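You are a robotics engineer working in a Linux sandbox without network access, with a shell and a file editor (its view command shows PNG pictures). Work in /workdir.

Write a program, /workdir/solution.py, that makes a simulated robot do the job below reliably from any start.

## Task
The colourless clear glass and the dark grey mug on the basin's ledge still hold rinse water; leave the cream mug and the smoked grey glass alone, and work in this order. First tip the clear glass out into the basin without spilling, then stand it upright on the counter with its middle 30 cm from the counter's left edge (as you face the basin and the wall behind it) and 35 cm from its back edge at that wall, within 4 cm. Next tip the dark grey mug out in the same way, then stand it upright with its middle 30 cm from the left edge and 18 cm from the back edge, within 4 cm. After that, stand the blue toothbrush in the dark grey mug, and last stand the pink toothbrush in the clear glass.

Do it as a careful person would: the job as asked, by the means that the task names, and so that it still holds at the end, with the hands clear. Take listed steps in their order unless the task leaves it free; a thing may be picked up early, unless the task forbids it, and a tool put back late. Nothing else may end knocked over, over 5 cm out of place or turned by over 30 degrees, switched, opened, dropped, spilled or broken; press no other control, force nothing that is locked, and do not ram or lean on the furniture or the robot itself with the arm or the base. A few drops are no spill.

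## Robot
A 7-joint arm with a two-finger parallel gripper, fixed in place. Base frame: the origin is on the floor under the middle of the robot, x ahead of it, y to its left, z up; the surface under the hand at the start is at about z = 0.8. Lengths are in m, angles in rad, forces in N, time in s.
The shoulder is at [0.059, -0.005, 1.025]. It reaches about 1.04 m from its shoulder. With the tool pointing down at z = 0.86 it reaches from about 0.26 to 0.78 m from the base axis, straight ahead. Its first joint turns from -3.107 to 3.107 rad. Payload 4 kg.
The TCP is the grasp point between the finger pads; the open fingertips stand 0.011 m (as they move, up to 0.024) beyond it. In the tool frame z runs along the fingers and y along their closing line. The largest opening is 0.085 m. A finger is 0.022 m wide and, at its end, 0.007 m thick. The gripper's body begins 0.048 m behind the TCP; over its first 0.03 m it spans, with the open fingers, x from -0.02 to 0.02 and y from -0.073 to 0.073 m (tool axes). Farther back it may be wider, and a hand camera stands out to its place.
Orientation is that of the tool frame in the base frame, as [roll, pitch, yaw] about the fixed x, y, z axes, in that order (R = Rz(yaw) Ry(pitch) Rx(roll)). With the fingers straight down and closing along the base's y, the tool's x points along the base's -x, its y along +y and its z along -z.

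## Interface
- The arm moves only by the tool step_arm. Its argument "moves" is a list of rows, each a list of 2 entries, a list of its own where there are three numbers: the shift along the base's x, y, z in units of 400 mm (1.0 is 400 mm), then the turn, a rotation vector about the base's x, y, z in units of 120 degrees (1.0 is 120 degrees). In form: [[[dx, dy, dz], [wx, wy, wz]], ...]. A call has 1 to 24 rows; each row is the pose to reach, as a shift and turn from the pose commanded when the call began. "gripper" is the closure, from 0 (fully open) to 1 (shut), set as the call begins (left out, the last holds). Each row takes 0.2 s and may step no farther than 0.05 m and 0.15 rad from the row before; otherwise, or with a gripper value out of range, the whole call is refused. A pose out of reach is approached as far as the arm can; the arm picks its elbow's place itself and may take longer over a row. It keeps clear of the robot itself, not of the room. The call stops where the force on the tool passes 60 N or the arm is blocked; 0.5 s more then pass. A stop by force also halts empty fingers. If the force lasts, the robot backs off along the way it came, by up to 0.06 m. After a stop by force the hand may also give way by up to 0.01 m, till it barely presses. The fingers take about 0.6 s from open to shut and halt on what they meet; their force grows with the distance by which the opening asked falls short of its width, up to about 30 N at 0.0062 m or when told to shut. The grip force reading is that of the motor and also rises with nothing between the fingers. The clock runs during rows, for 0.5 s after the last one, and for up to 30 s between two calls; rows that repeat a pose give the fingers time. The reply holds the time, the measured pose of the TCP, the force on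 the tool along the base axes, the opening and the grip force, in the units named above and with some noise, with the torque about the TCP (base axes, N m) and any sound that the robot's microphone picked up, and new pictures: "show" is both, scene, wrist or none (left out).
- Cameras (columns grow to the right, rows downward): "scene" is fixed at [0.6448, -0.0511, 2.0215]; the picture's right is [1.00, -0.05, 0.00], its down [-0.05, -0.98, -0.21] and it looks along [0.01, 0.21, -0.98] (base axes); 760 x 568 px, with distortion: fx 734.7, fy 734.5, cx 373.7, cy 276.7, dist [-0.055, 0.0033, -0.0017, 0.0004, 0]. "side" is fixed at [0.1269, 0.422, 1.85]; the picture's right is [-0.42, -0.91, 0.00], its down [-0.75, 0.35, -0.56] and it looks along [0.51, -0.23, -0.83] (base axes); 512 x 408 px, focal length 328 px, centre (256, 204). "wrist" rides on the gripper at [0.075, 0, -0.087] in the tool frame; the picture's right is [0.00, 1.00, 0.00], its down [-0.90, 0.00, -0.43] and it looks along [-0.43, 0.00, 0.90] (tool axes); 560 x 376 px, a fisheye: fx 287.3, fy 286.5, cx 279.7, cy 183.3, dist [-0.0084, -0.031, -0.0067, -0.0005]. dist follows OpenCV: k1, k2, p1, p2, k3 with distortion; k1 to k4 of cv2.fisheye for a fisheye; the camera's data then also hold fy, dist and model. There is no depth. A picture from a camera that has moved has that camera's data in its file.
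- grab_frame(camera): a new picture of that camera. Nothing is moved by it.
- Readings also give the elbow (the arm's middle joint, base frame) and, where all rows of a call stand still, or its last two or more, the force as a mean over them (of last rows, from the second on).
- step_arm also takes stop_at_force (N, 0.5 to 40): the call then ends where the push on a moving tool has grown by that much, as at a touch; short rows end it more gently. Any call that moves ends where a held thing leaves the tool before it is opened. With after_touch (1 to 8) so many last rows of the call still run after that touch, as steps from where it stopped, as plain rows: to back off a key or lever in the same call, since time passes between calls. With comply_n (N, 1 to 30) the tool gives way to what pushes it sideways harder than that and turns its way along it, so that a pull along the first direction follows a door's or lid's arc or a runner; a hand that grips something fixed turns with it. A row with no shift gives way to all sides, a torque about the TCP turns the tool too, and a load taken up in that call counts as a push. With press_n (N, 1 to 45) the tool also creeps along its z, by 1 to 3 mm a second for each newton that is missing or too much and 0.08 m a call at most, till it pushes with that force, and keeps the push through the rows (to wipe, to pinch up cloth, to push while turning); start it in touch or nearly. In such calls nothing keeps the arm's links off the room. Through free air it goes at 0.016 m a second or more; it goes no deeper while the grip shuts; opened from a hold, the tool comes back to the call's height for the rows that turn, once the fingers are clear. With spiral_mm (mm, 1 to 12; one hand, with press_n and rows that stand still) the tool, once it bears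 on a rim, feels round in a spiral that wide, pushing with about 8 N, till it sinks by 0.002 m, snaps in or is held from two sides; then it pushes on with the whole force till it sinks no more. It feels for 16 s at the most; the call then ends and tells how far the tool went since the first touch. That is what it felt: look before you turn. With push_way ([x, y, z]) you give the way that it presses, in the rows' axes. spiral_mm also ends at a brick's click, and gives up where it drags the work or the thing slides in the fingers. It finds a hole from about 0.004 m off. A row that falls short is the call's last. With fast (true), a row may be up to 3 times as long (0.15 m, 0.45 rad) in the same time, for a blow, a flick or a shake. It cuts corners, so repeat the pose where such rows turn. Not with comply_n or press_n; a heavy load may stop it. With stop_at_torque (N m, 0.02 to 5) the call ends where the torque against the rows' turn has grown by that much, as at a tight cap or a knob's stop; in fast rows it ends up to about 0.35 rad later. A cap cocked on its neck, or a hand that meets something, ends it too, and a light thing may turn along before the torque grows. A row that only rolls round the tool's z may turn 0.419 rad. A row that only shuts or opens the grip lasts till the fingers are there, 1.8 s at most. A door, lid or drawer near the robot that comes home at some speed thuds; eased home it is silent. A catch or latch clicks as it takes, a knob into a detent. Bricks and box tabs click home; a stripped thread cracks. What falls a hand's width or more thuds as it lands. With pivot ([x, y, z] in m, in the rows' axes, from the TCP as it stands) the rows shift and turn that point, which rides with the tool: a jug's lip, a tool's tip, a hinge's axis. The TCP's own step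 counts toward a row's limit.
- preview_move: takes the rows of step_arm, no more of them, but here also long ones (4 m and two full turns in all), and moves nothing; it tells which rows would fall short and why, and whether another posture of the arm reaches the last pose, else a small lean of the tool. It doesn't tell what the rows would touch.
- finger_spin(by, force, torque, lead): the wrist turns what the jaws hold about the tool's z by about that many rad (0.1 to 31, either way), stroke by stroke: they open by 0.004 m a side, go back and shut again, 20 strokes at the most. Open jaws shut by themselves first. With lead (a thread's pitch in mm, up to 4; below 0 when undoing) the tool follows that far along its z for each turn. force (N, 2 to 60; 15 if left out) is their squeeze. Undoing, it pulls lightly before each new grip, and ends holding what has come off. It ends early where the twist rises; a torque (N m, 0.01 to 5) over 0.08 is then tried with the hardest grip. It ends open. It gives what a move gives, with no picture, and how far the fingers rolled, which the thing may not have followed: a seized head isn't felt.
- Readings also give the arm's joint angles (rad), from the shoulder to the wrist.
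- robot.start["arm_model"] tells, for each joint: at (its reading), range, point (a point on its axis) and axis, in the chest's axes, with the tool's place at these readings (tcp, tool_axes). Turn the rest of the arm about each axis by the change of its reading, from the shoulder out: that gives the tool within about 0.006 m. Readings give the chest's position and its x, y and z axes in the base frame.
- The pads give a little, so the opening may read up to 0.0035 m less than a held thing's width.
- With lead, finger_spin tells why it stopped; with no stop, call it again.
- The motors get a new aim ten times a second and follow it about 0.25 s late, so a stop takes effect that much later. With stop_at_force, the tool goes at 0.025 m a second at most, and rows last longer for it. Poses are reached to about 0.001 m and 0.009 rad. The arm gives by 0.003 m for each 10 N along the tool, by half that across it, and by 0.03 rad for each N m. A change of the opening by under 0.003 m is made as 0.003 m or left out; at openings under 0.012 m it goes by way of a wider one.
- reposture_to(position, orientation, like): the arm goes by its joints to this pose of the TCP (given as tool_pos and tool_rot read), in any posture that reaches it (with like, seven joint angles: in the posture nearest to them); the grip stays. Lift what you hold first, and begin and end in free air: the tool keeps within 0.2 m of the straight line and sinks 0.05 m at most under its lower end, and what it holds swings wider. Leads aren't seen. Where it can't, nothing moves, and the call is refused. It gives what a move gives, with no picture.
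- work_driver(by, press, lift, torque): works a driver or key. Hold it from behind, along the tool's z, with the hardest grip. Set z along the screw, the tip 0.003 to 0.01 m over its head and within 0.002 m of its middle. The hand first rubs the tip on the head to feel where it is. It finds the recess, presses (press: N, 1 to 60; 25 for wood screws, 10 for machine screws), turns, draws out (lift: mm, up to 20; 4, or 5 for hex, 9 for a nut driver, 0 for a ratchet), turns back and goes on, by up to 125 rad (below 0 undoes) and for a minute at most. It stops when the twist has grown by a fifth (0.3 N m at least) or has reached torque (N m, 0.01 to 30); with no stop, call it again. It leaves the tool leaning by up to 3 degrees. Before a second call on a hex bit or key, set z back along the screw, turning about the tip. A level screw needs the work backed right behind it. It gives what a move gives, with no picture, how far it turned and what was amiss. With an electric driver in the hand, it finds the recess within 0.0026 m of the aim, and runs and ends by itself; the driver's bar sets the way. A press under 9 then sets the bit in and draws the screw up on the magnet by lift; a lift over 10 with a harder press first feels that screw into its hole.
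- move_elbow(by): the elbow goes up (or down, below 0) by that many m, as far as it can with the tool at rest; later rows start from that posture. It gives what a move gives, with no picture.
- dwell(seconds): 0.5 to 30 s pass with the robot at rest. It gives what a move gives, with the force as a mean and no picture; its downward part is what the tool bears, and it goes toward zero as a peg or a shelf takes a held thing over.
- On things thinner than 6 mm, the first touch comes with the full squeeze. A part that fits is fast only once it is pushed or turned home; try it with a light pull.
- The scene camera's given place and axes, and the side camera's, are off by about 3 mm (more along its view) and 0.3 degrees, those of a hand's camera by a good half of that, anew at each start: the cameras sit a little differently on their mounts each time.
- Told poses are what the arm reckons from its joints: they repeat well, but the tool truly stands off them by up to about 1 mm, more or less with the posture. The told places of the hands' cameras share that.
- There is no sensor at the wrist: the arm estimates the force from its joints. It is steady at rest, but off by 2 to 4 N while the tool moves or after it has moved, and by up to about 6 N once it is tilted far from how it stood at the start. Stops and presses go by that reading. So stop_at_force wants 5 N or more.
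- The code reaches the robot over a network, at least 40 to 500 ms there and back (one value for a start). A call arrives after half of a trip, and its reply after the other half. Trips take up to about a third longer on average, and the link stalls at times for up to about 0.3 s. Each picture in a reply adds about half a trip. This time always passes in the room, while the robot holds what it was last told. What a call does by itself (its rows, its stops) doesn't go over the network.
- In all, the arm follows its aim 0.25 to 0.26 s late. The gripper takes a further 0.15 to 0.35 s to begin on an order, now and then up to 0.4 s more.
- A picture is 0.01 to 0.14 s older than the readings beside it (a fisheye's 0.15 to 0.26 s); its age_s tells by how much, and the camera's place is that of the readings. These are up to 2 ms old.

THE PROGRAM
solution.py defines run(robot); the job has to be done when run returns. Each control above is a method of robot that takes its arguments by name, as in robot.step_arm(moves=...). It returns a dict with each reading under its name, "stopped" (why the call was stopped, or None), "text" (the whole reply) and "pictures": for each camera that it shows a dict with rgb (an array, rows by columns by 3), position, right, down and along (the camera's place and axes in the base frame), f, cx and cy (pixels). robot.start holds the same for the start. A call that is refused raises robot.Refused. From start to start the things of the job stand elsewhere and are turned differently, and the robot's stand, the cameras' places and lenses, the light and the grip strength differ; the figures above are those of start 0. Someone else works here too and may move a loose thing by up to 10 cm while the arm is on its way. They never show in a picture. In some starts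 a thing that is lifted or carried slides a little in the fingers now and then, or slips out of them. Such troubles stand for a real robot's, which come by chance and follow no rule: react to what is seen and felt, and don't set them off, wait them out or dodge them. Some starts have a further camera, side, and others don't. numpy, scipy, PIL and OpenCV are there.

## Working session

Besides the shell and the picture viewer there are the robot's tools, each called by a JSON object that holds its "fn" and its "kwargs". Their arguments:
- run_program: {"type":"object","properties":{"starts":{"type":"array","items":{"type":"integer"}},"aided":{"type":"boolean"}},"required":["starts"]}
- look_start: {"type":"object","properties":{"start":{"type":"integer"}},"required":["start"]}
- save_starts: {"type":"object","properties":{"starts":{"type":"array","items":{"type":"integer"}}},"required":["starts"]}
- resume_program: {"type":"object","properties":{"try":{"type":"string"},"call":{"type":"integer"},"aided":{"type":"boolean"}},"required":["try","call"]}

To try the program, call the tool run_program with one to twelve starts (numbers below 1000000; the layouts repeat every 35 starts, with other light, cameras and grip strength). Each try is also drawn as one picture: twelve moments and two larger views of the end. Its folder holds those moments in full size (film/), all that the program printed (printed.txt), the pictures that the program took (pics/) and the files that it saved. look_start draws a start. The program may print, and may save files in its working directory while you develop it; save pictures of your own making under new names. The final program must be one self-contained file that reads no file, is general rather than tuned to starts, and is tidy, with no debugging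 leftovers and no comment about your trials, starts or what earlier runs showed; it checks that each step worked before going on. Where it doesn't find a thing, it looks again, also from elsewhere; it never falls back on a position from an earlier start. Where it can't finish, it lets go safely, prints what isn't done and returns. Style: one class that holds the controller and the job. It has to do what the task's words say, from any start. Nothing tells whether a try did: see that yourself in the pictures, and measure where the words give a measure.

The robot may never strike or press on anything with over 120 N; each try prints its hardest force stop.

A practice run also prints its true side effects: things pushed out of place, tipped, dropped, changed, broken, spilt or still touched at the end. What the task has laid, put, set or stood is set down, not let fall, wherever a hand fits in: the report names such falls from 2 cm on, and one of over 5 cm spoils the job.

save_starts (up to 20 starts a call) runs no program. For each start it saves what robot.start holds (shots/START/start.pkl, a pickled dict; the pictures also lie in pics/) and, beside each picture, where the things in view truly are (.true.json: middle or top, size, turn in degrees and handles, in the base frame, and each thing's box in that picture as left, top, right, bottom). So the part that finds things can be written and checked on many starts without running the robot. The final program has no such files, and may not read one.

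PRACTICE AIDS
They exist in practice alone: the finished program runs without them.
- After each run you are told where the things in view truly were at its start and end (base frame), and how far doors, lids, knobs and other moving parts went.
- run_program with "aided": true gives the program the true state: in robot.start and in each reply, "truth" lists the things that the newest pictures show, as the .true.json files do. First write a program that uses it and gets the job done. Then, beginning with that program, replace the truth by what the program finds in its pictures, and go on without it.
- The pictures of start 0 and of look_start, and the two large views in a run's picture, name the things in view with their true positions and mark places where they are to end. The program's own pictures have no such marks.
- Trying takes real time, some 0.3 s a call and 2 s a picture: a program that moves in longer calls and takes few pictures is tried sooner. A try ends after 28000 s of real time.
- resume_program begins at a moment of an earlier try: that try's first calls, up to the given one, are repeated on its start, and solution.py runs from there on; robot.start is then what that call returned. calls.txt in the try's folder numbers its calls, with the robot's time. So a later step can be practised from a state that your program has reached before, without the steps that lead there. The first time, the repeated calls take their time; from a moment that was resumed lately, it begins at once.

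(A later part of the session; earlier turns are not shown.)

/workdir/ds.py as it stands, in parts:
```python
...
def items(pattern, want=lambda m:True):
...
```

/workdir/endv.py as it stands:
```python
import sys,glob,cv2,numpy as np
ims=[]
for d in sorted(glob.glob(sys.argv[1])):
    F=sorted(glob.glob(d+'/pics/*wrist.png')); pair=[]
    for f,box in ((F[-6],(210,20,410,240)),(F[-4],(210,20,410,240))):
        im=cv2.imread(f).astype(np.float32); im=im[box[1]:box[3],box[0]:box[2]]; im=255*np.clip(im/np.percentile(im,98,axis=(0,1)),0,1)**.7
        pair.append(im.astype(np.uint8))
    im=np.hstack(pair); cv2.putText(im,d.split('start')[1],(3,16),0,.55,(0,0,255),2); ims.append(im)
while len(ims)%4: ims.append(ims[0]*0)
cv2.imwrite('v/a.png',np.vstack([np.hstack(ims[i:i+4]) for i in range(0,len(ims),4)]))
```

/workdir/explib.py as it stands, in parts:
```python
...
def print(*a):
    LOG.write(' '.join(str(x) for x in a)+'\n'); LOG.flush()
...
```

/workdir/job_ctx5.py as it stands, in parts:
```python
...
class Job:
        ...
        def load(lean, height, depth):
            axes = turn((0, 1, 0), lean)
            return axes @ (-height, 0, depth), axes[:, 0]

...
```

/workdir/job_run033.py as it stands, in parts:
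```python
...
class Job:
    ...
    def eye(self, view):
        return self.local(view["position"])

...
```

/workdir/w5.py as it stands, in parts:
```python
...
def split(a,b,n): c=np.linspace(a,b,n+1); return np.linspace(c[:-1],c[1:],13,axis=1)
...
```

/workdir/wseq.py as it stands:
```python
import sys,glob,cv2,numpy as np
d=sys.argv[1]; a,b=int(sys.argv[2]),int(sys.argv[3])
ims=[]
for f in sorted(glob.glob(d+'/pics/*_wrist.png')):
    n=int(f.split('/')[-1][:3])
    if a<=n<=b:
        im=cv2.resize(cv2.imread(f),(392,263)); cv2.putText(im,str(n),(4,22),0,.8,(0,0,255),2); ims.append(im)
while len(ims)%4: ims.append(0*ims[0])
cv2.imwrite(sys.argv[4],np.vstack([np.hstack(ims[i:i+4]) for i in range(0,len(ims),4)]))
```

```bash
cd /workdir && python - <<'E'
import numpy as np
D={364996:((0,-.781),(.358,-.635),(.363,-.827)),529810:((.831,-.35),(.702,.021),(.884,.008)),535531:((.831,-.35),(.698,.022),(.882,.006)),
249886:((.781,-.05),(.642,.31),(.836,.323)),326497:((.781,-.1),(.64,.272),(.831,.258)),913328:((.781,-.05),(.646,.31),(.841,.325)),
155196:((.781,-.1),(.648,.265),(.837,.266)),202686:((.781,-.1),(.649,.267),(.84,.268)),261967:((.781,-.1),(.642,.268),(.834,.258)),
388806:((.781,-.1),(.646,.264),(.836,.264)),685725:((.781,-.1),(.642,.271),(.834,.259)),345135:((.781,-.05),(.632,.322),(.84,.312))}
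for k,(b,g,m) in D.items():
    R=np.array([[0,1],[-1,0]]) if k==364996 else np.eye(2)
    b=np.array(b); print(k,'glass off %.0f mm'%(1000*np.linalg.norm(g-(b+R@(-.131,.37)))),'mug off %.0f mm'%(1000*np.linalg.norm(m-(b+R@(.039,.37)))))
E
python endv.py 'runs/034_*'
cat > w52.py <<'E'
import sys,glob,json,numpy as np,cv2
rows=[]
for d in sorted(glob.glob(sys.argv[1])):
    G=[]; F={int(f.split('/')[-1][:3]):f for f in glob.glob(d+'/pics/*_wrist.png')}
    for f in sorted(glob.glob(d+'/pics/*_wrist.json')):
        j=json.load(open(f)); n=int(f.split('/')[-1][:3])
        r,dn,al=(np.array(j[k]) for k in ('right','down','along'))
        z=-0.43*dn+0.90*al; x=-0.90*dn-0.43*al
        if z[2]<-0.6 and (np.array(j['position'])-0.075*x+0.087*z)[2]<0.9: G.append(n)
    C={int(l.split()[0]):(float(l.split()[1]),l.split()[3]) for l in open(d+'/calls.txt') if l[0].isdigit()}
    P=sorted(int(f.split('/')[-1][:3]) for f in glob.glob(d+'/pics/*.png') if not f.split('/')[-1].startswith('000'))
    M=dict(zip(P,[n for n in C if C[n][1]=='grab_frame']))
    gaps=np.diff([P.index(g) for g in G]+[len(P)])
    print(d[14:],G,'pictures before',P.index(G[0]),'between',gaps)
    for a,b,gap in zip(G,G[1:],gaps):
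        if gap<9:
            print('   ',' '.join('%s%.1f'%({'step_arm':'S','dwell':'d','grab_frame':'PIC','reposture_to':'R'}[C[n][1]],C[n][0]-C[n-1][0]) for n in range(M[a],M[b]+1)))
            ims=[]
            for n in [max(n for n in F if n<a),a]+[n for n in sorted(F) if a<n<b][:2]+[b]:
                im=np.uint8(np.clip(cv2.resize(cv2.imread(F[n]),(300,201))*1.3,0,255)); cv2.putText(im,f'{d[14:]}:{n}',(4,18),0,.6,(0,0,255),2); ims.append(im)
            rows.append(np.hstack(ims))
h=(len(rows)+1)//2
cv2.imwrite('v/b.png',np.vstack(rows[:h])); cv2.imwrite('v/c.png',np.vstack(rows[h:]))
E
python w52.py 'runs/034_*'
```

```text
364996 glass off 19 mm mug off 10 mm
529810 glass off 2 mm mug off 18 mm
535531 glass off 3 mm mug off 18 mm
249886 glass off 13 mm mug off 16 mm
326497 glass off 10 mm mug off 16 mm
913328 glass off 11 mm mug off 22 mm
155196 glass off 5 mm mug off 17 mm
202686 glass off 3 mm mug off 20 mm
261967 glass off 8 mm mug off 18 mm
388806 glass off 7 mm mug off 17 mm
685725 glass off 8 mm mug off 18 mm
345135 glass off 18 mm mug off 22 mm
155196 [149, 169, 212] pictures before 25 between [ 3 10 16]
    PIC0.1 S1.0 S2.1 S1.8 S3.5 S1.7 S1.1 S2.3 R7.4 d1.1 PIC0.0 S1.8 d1.0 PIC0.1 S1.2 R2.3 S1.5 d1.1 PIC0.0
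202686 [161, 208] pictures before 27 between [10 16]
249886 [151, 195, 209] pictures before 25 between [10  3 16]
    PIC0.2 S2.1 R6.7 d1.1 PIC0.2 S1.7 d1.1 PIC0.1 S1.4 R7.5 S1.7 d1.1 PIC0.1
261967 [153, 196, 215, 232] pictures before 25 between [10  3  3 16]
    PIC0.1 S1.4 S2.3 S1.2 S1.7 R3.6 S2.1 R6.6 d1.2 PIC0.2 S1.5 d1.2 PIC0.2 S1.8 R8.0 S1.7 d1.1 PIC0.2
    PIC0.2 S1.4 S2.2 S1.3 S1.3 S2.6 R6.8 d1.3 PIC0.2 S1.7 d1.2 PIC0.2 S1.7 R8.3 S1.6 d1.2 PIC0.2
326497 [177, 198, 215, 261] pictures before 29 between [ 3  3 10 16]
    PIC0.4 S1.8 S2.5 S1.5 S4.0 S1.9 S1.5 S2.7 R7.2 d1.4 PIC0.4 S1.9 d1.5 PIC0.5 S1.8 R9.3 S1.9 d1.4 PIC0.4
    PIC0.4 S1.7 S2.5 S1.5 S1.5 S2.6 R7.8 d1.5 PIC0.4 S1.9 d1.4 PIC0.5 S1.8 R8.9 S1.9 d1.5 PIC0.4
345135 [153, 197] pictures before 25 between [10 16]
364996 [161, 207] pictures before 27 between [10 16]
388806 [150, 193] pictures before 25 between [10 16]
529810 [159, 180, 224] pictures before 25 between [ 3 10 16]
    PIC0.4 S1.6 S2.5 S1.7 S1.9 S2.8 R6.1 S2.1 R4.6 d1.4 PIC0.4 S1.8 d1.4 PIC0.4 S2.2 R3.3 S1.9 d1.4 PIC0.3
535531 [163, 206, 232] pictures before 27 between [10  5 16]
    PIC0.1 S1.1 S2.2 S1.2 S1.2 S2.6 R8.5 d1.1 PIC0.1 S1.7 d1.1 PIC0.1 R3.4 R3.4 d1.1 PIC0.1 S1.5 d1.1 PIC0.1 S1.4 R7.7 R7.8 S1.6 d1.1 PIC0.1
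685725 [158, 202] pictures before 27 between [10 16]
913328 [156, 179, 199, 242] pictures before 27 between [ 3  3 10 16]
    PIC0.1 S1.0 S2.1 S1.6 S2.9 d1.6 S1.4 S1.1 S3.5 R2.0 R1.9 R2.0 d1.0 PIC0.2 S1.6 d1.0 PIC0.1 S1.2 R2.5 S1.6 d1.0 PIC0.1
    PIC0.1 S1.2 S2.2 S1.1 S5.4 S1.4 S1.1 S2.3 R1.3 d1.0 PIC0.1 S1.5 d1.0 PIC0.1 S1.3 R1.5 S1.5 d1.1 PIC0.1
```

View /workdir/v/a.png

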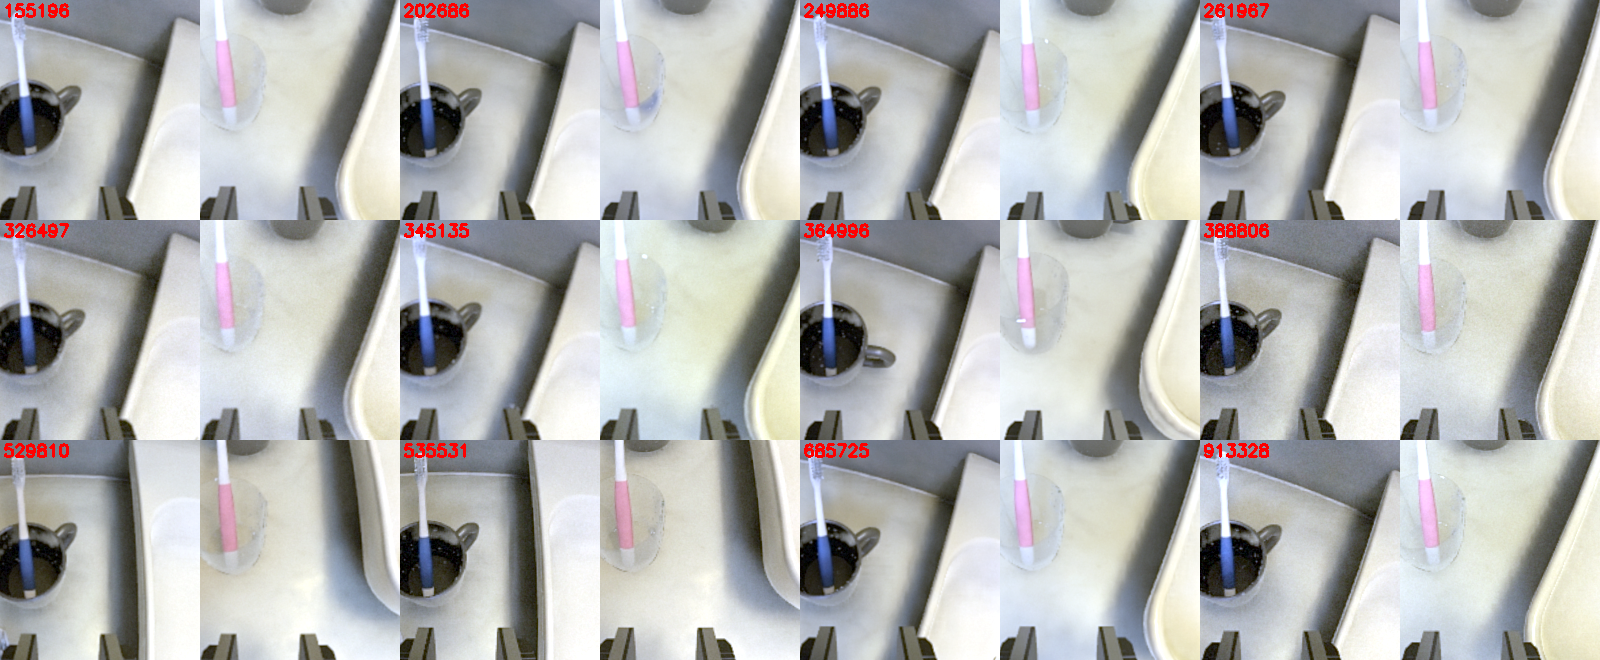

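View /workdir/v/b.png

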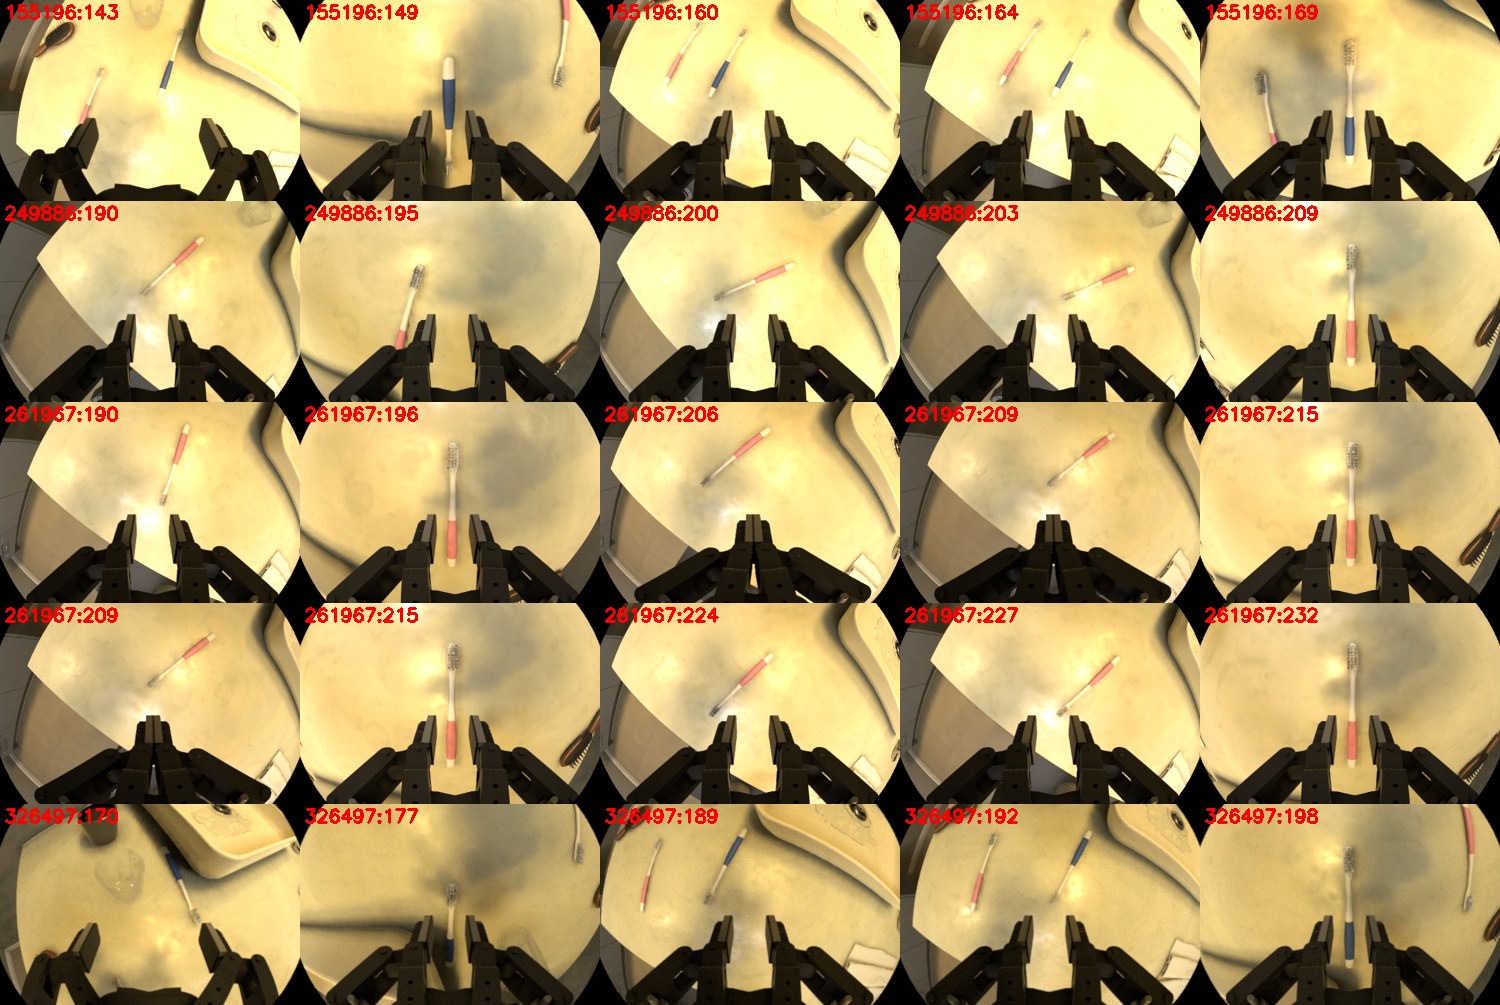

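View /workdir/v/c.png

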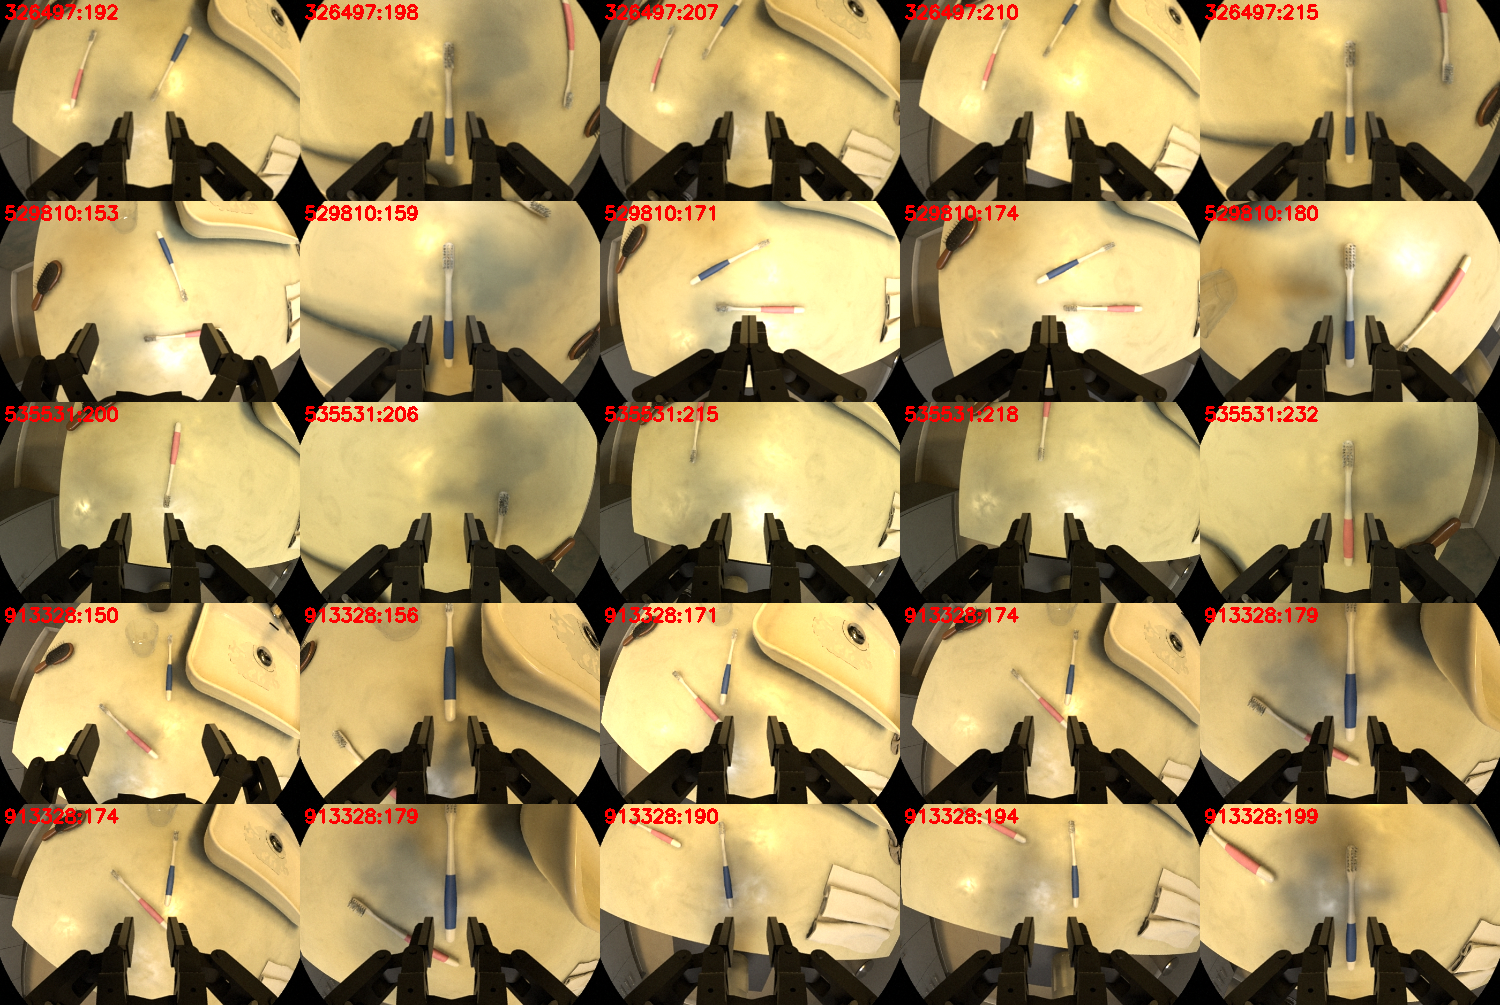

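```bash
cd /workdir && python - <<'E'
import cv2,glob,numpy as np
F=sorted(glob.glob('runs/034_start202686/pics/*_wrist.png'))
print([f.split('/')[-1][:3] for f in F])
sel=[f for f in F if 80<int(f.split('/')[-1][:3])<100][:2]+F[-15:-13]+F[-11:-9]+F[-4:-3]+F[-2:]
ims=[]
for f in sel:
    im=np.uint8(np.clip(cv2.imread(f)*1.15,0,255)); cv2.putText(im,f.split('/')[-1][:3],(4,22),0,.8,(0,0,255),2); ims.append(im)
while len(ims)%3: ims.append(0*ims[0])
cv2.imwrite('v/b.png',np.vstack([np.hstack(ims[i:i+3]) for i in range(0,len(ims),3)]))
E
python wseq.py runs/034_start326497 12 176 v/c.png
```

```text
['000', '009', '012', '015', '019', '024', '027', '033', '036', '040', '043', '047', '050', '059', '063', '090', '093', '098', '102', '110', '113', '127', '134', '142', '146', '150', '153', '161', '173', '175', '179', '181', '185', '192', '195', '199', '202', '208', '217', '219', '222', '224', '228', '235', '238', '242', '245', '250', '253', '257', '260', '263', '267']
```

View /workdir/v/b.png

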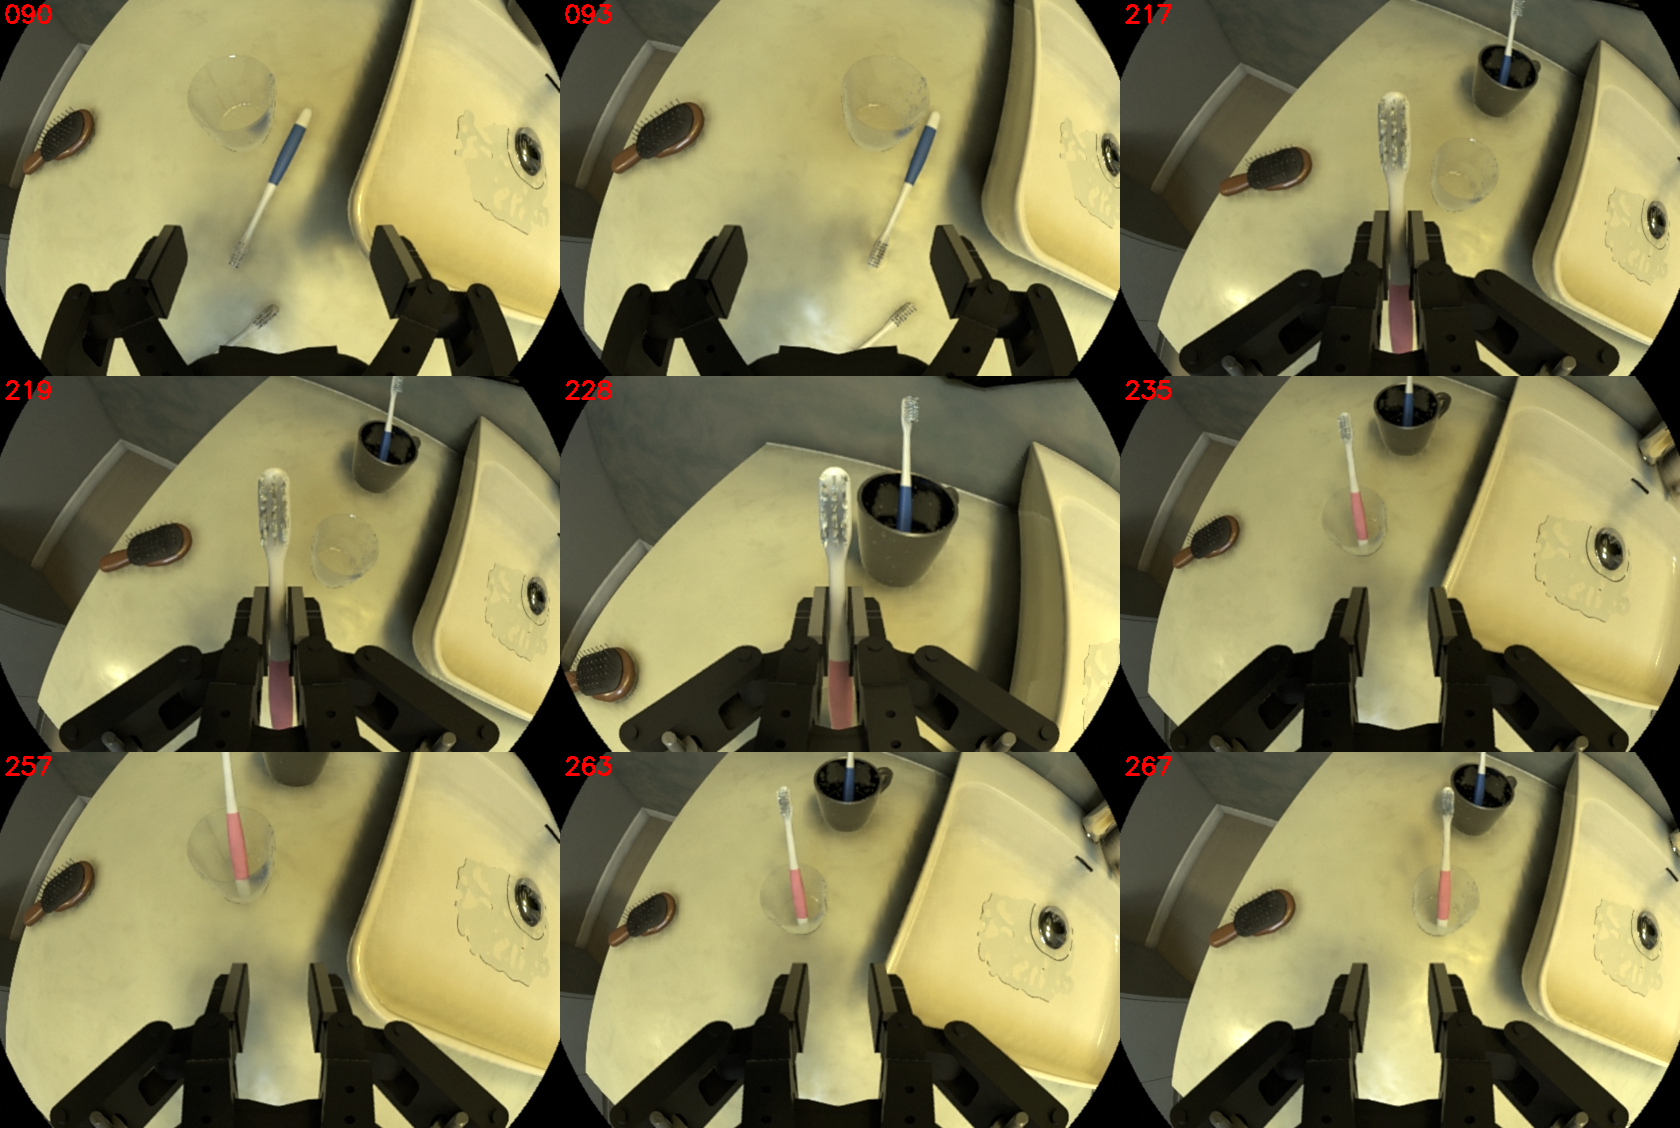

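View /workdir/v/c.png

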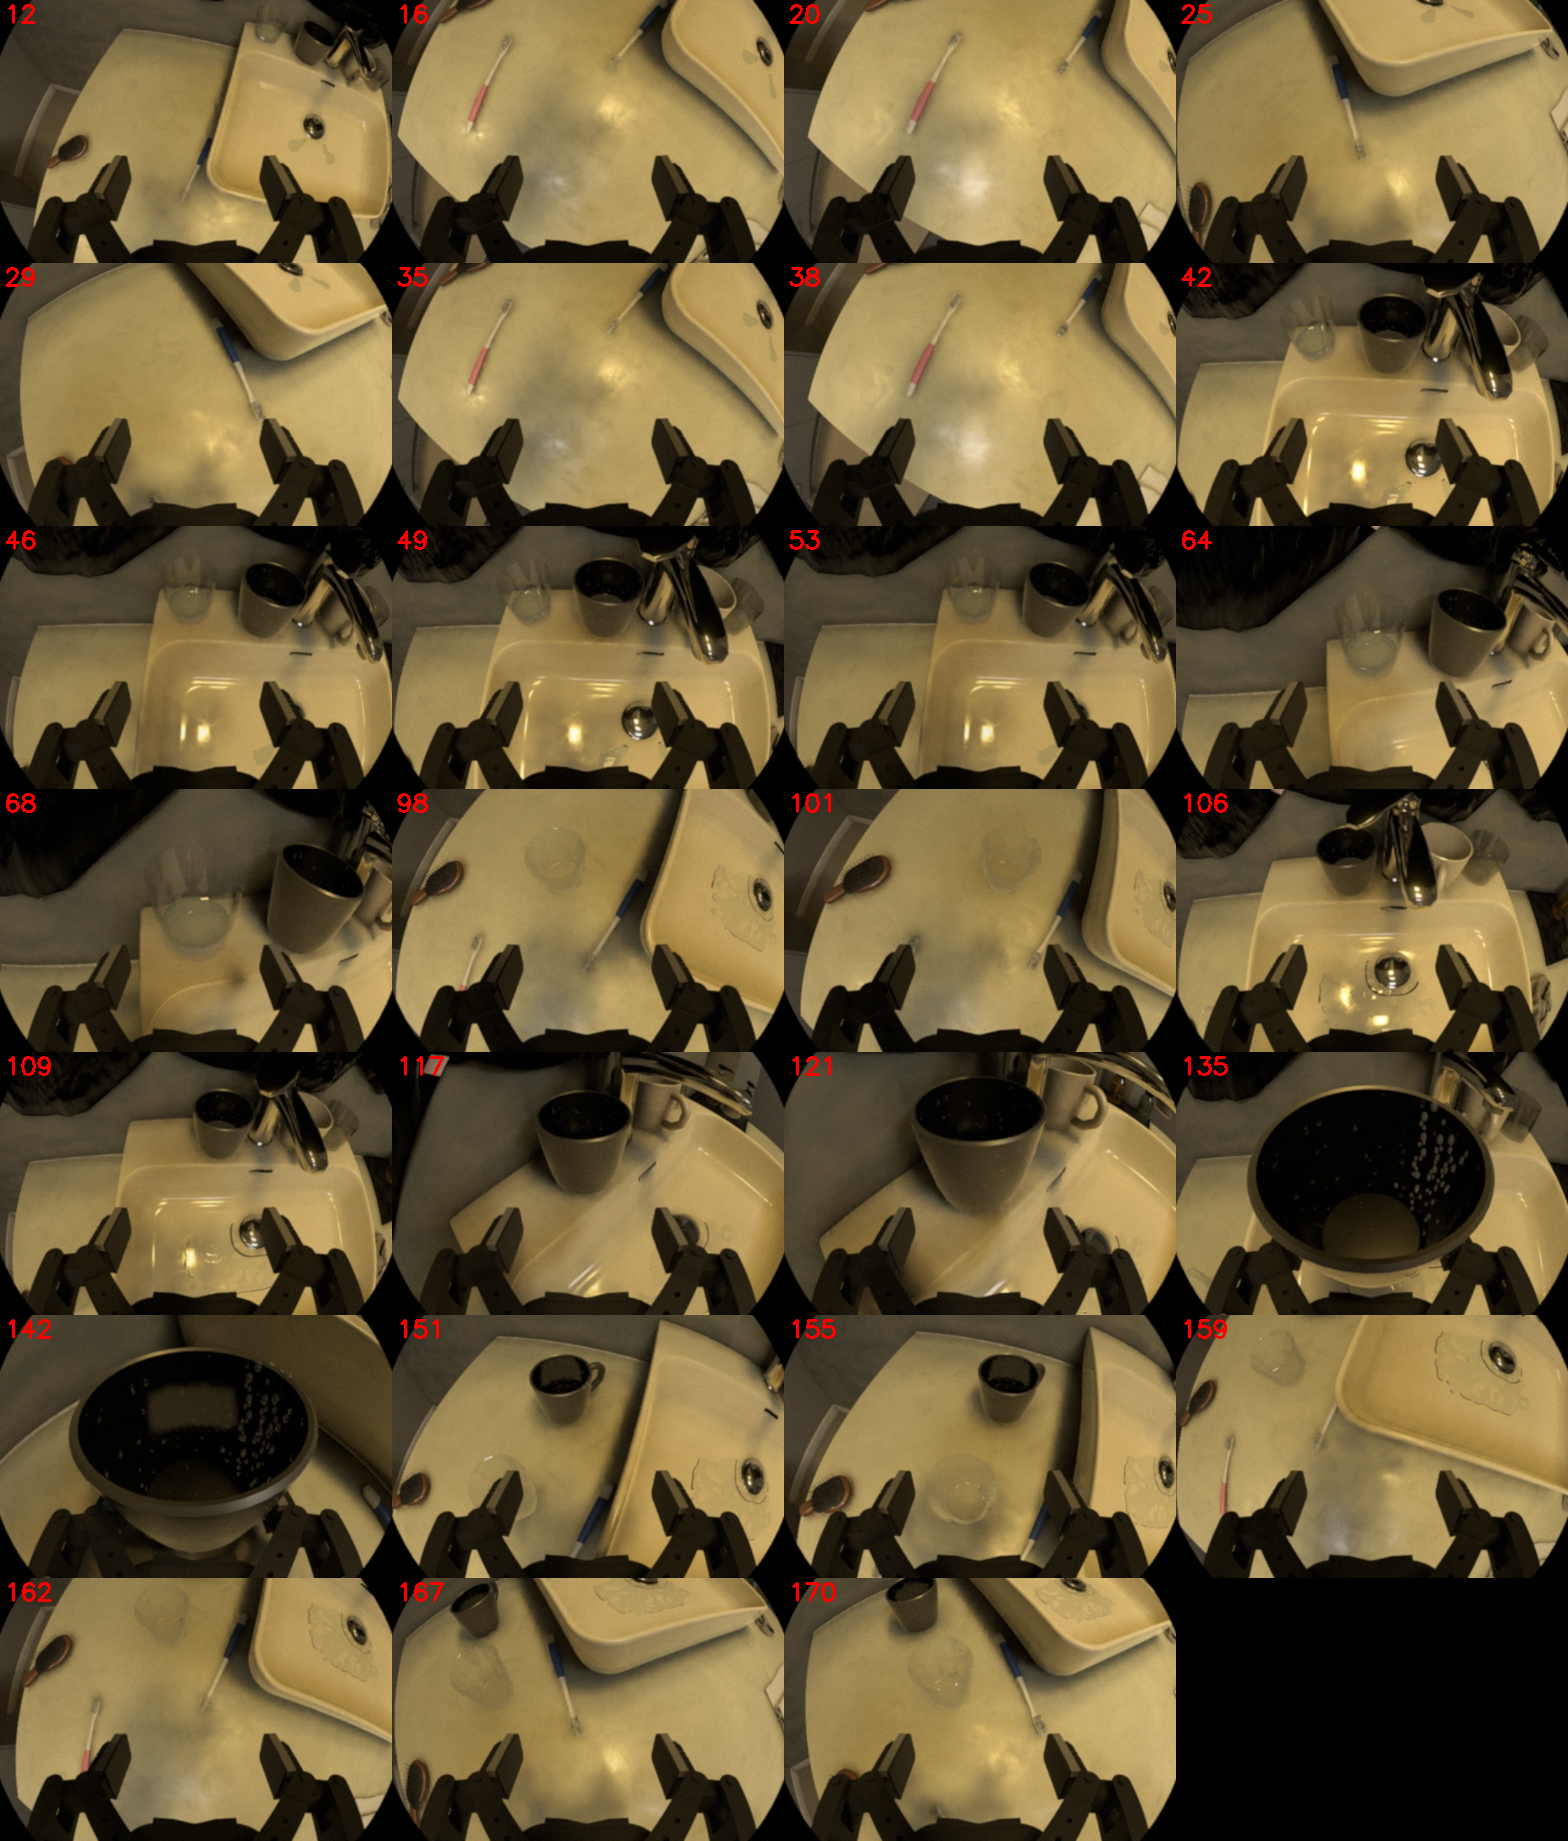

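```bash
cd /workdir && cmp solution.py runs/034_start202686/solution.py && cmp solution.py runs/033_start279104/solution.py && echo "solution.py is the file of the last 24 tries" && cat runs/03[34]_*/printed.txt | sort | uniq -c
```

```text
solution.py is the file of the last 24 tries
     24 The job is done.
```

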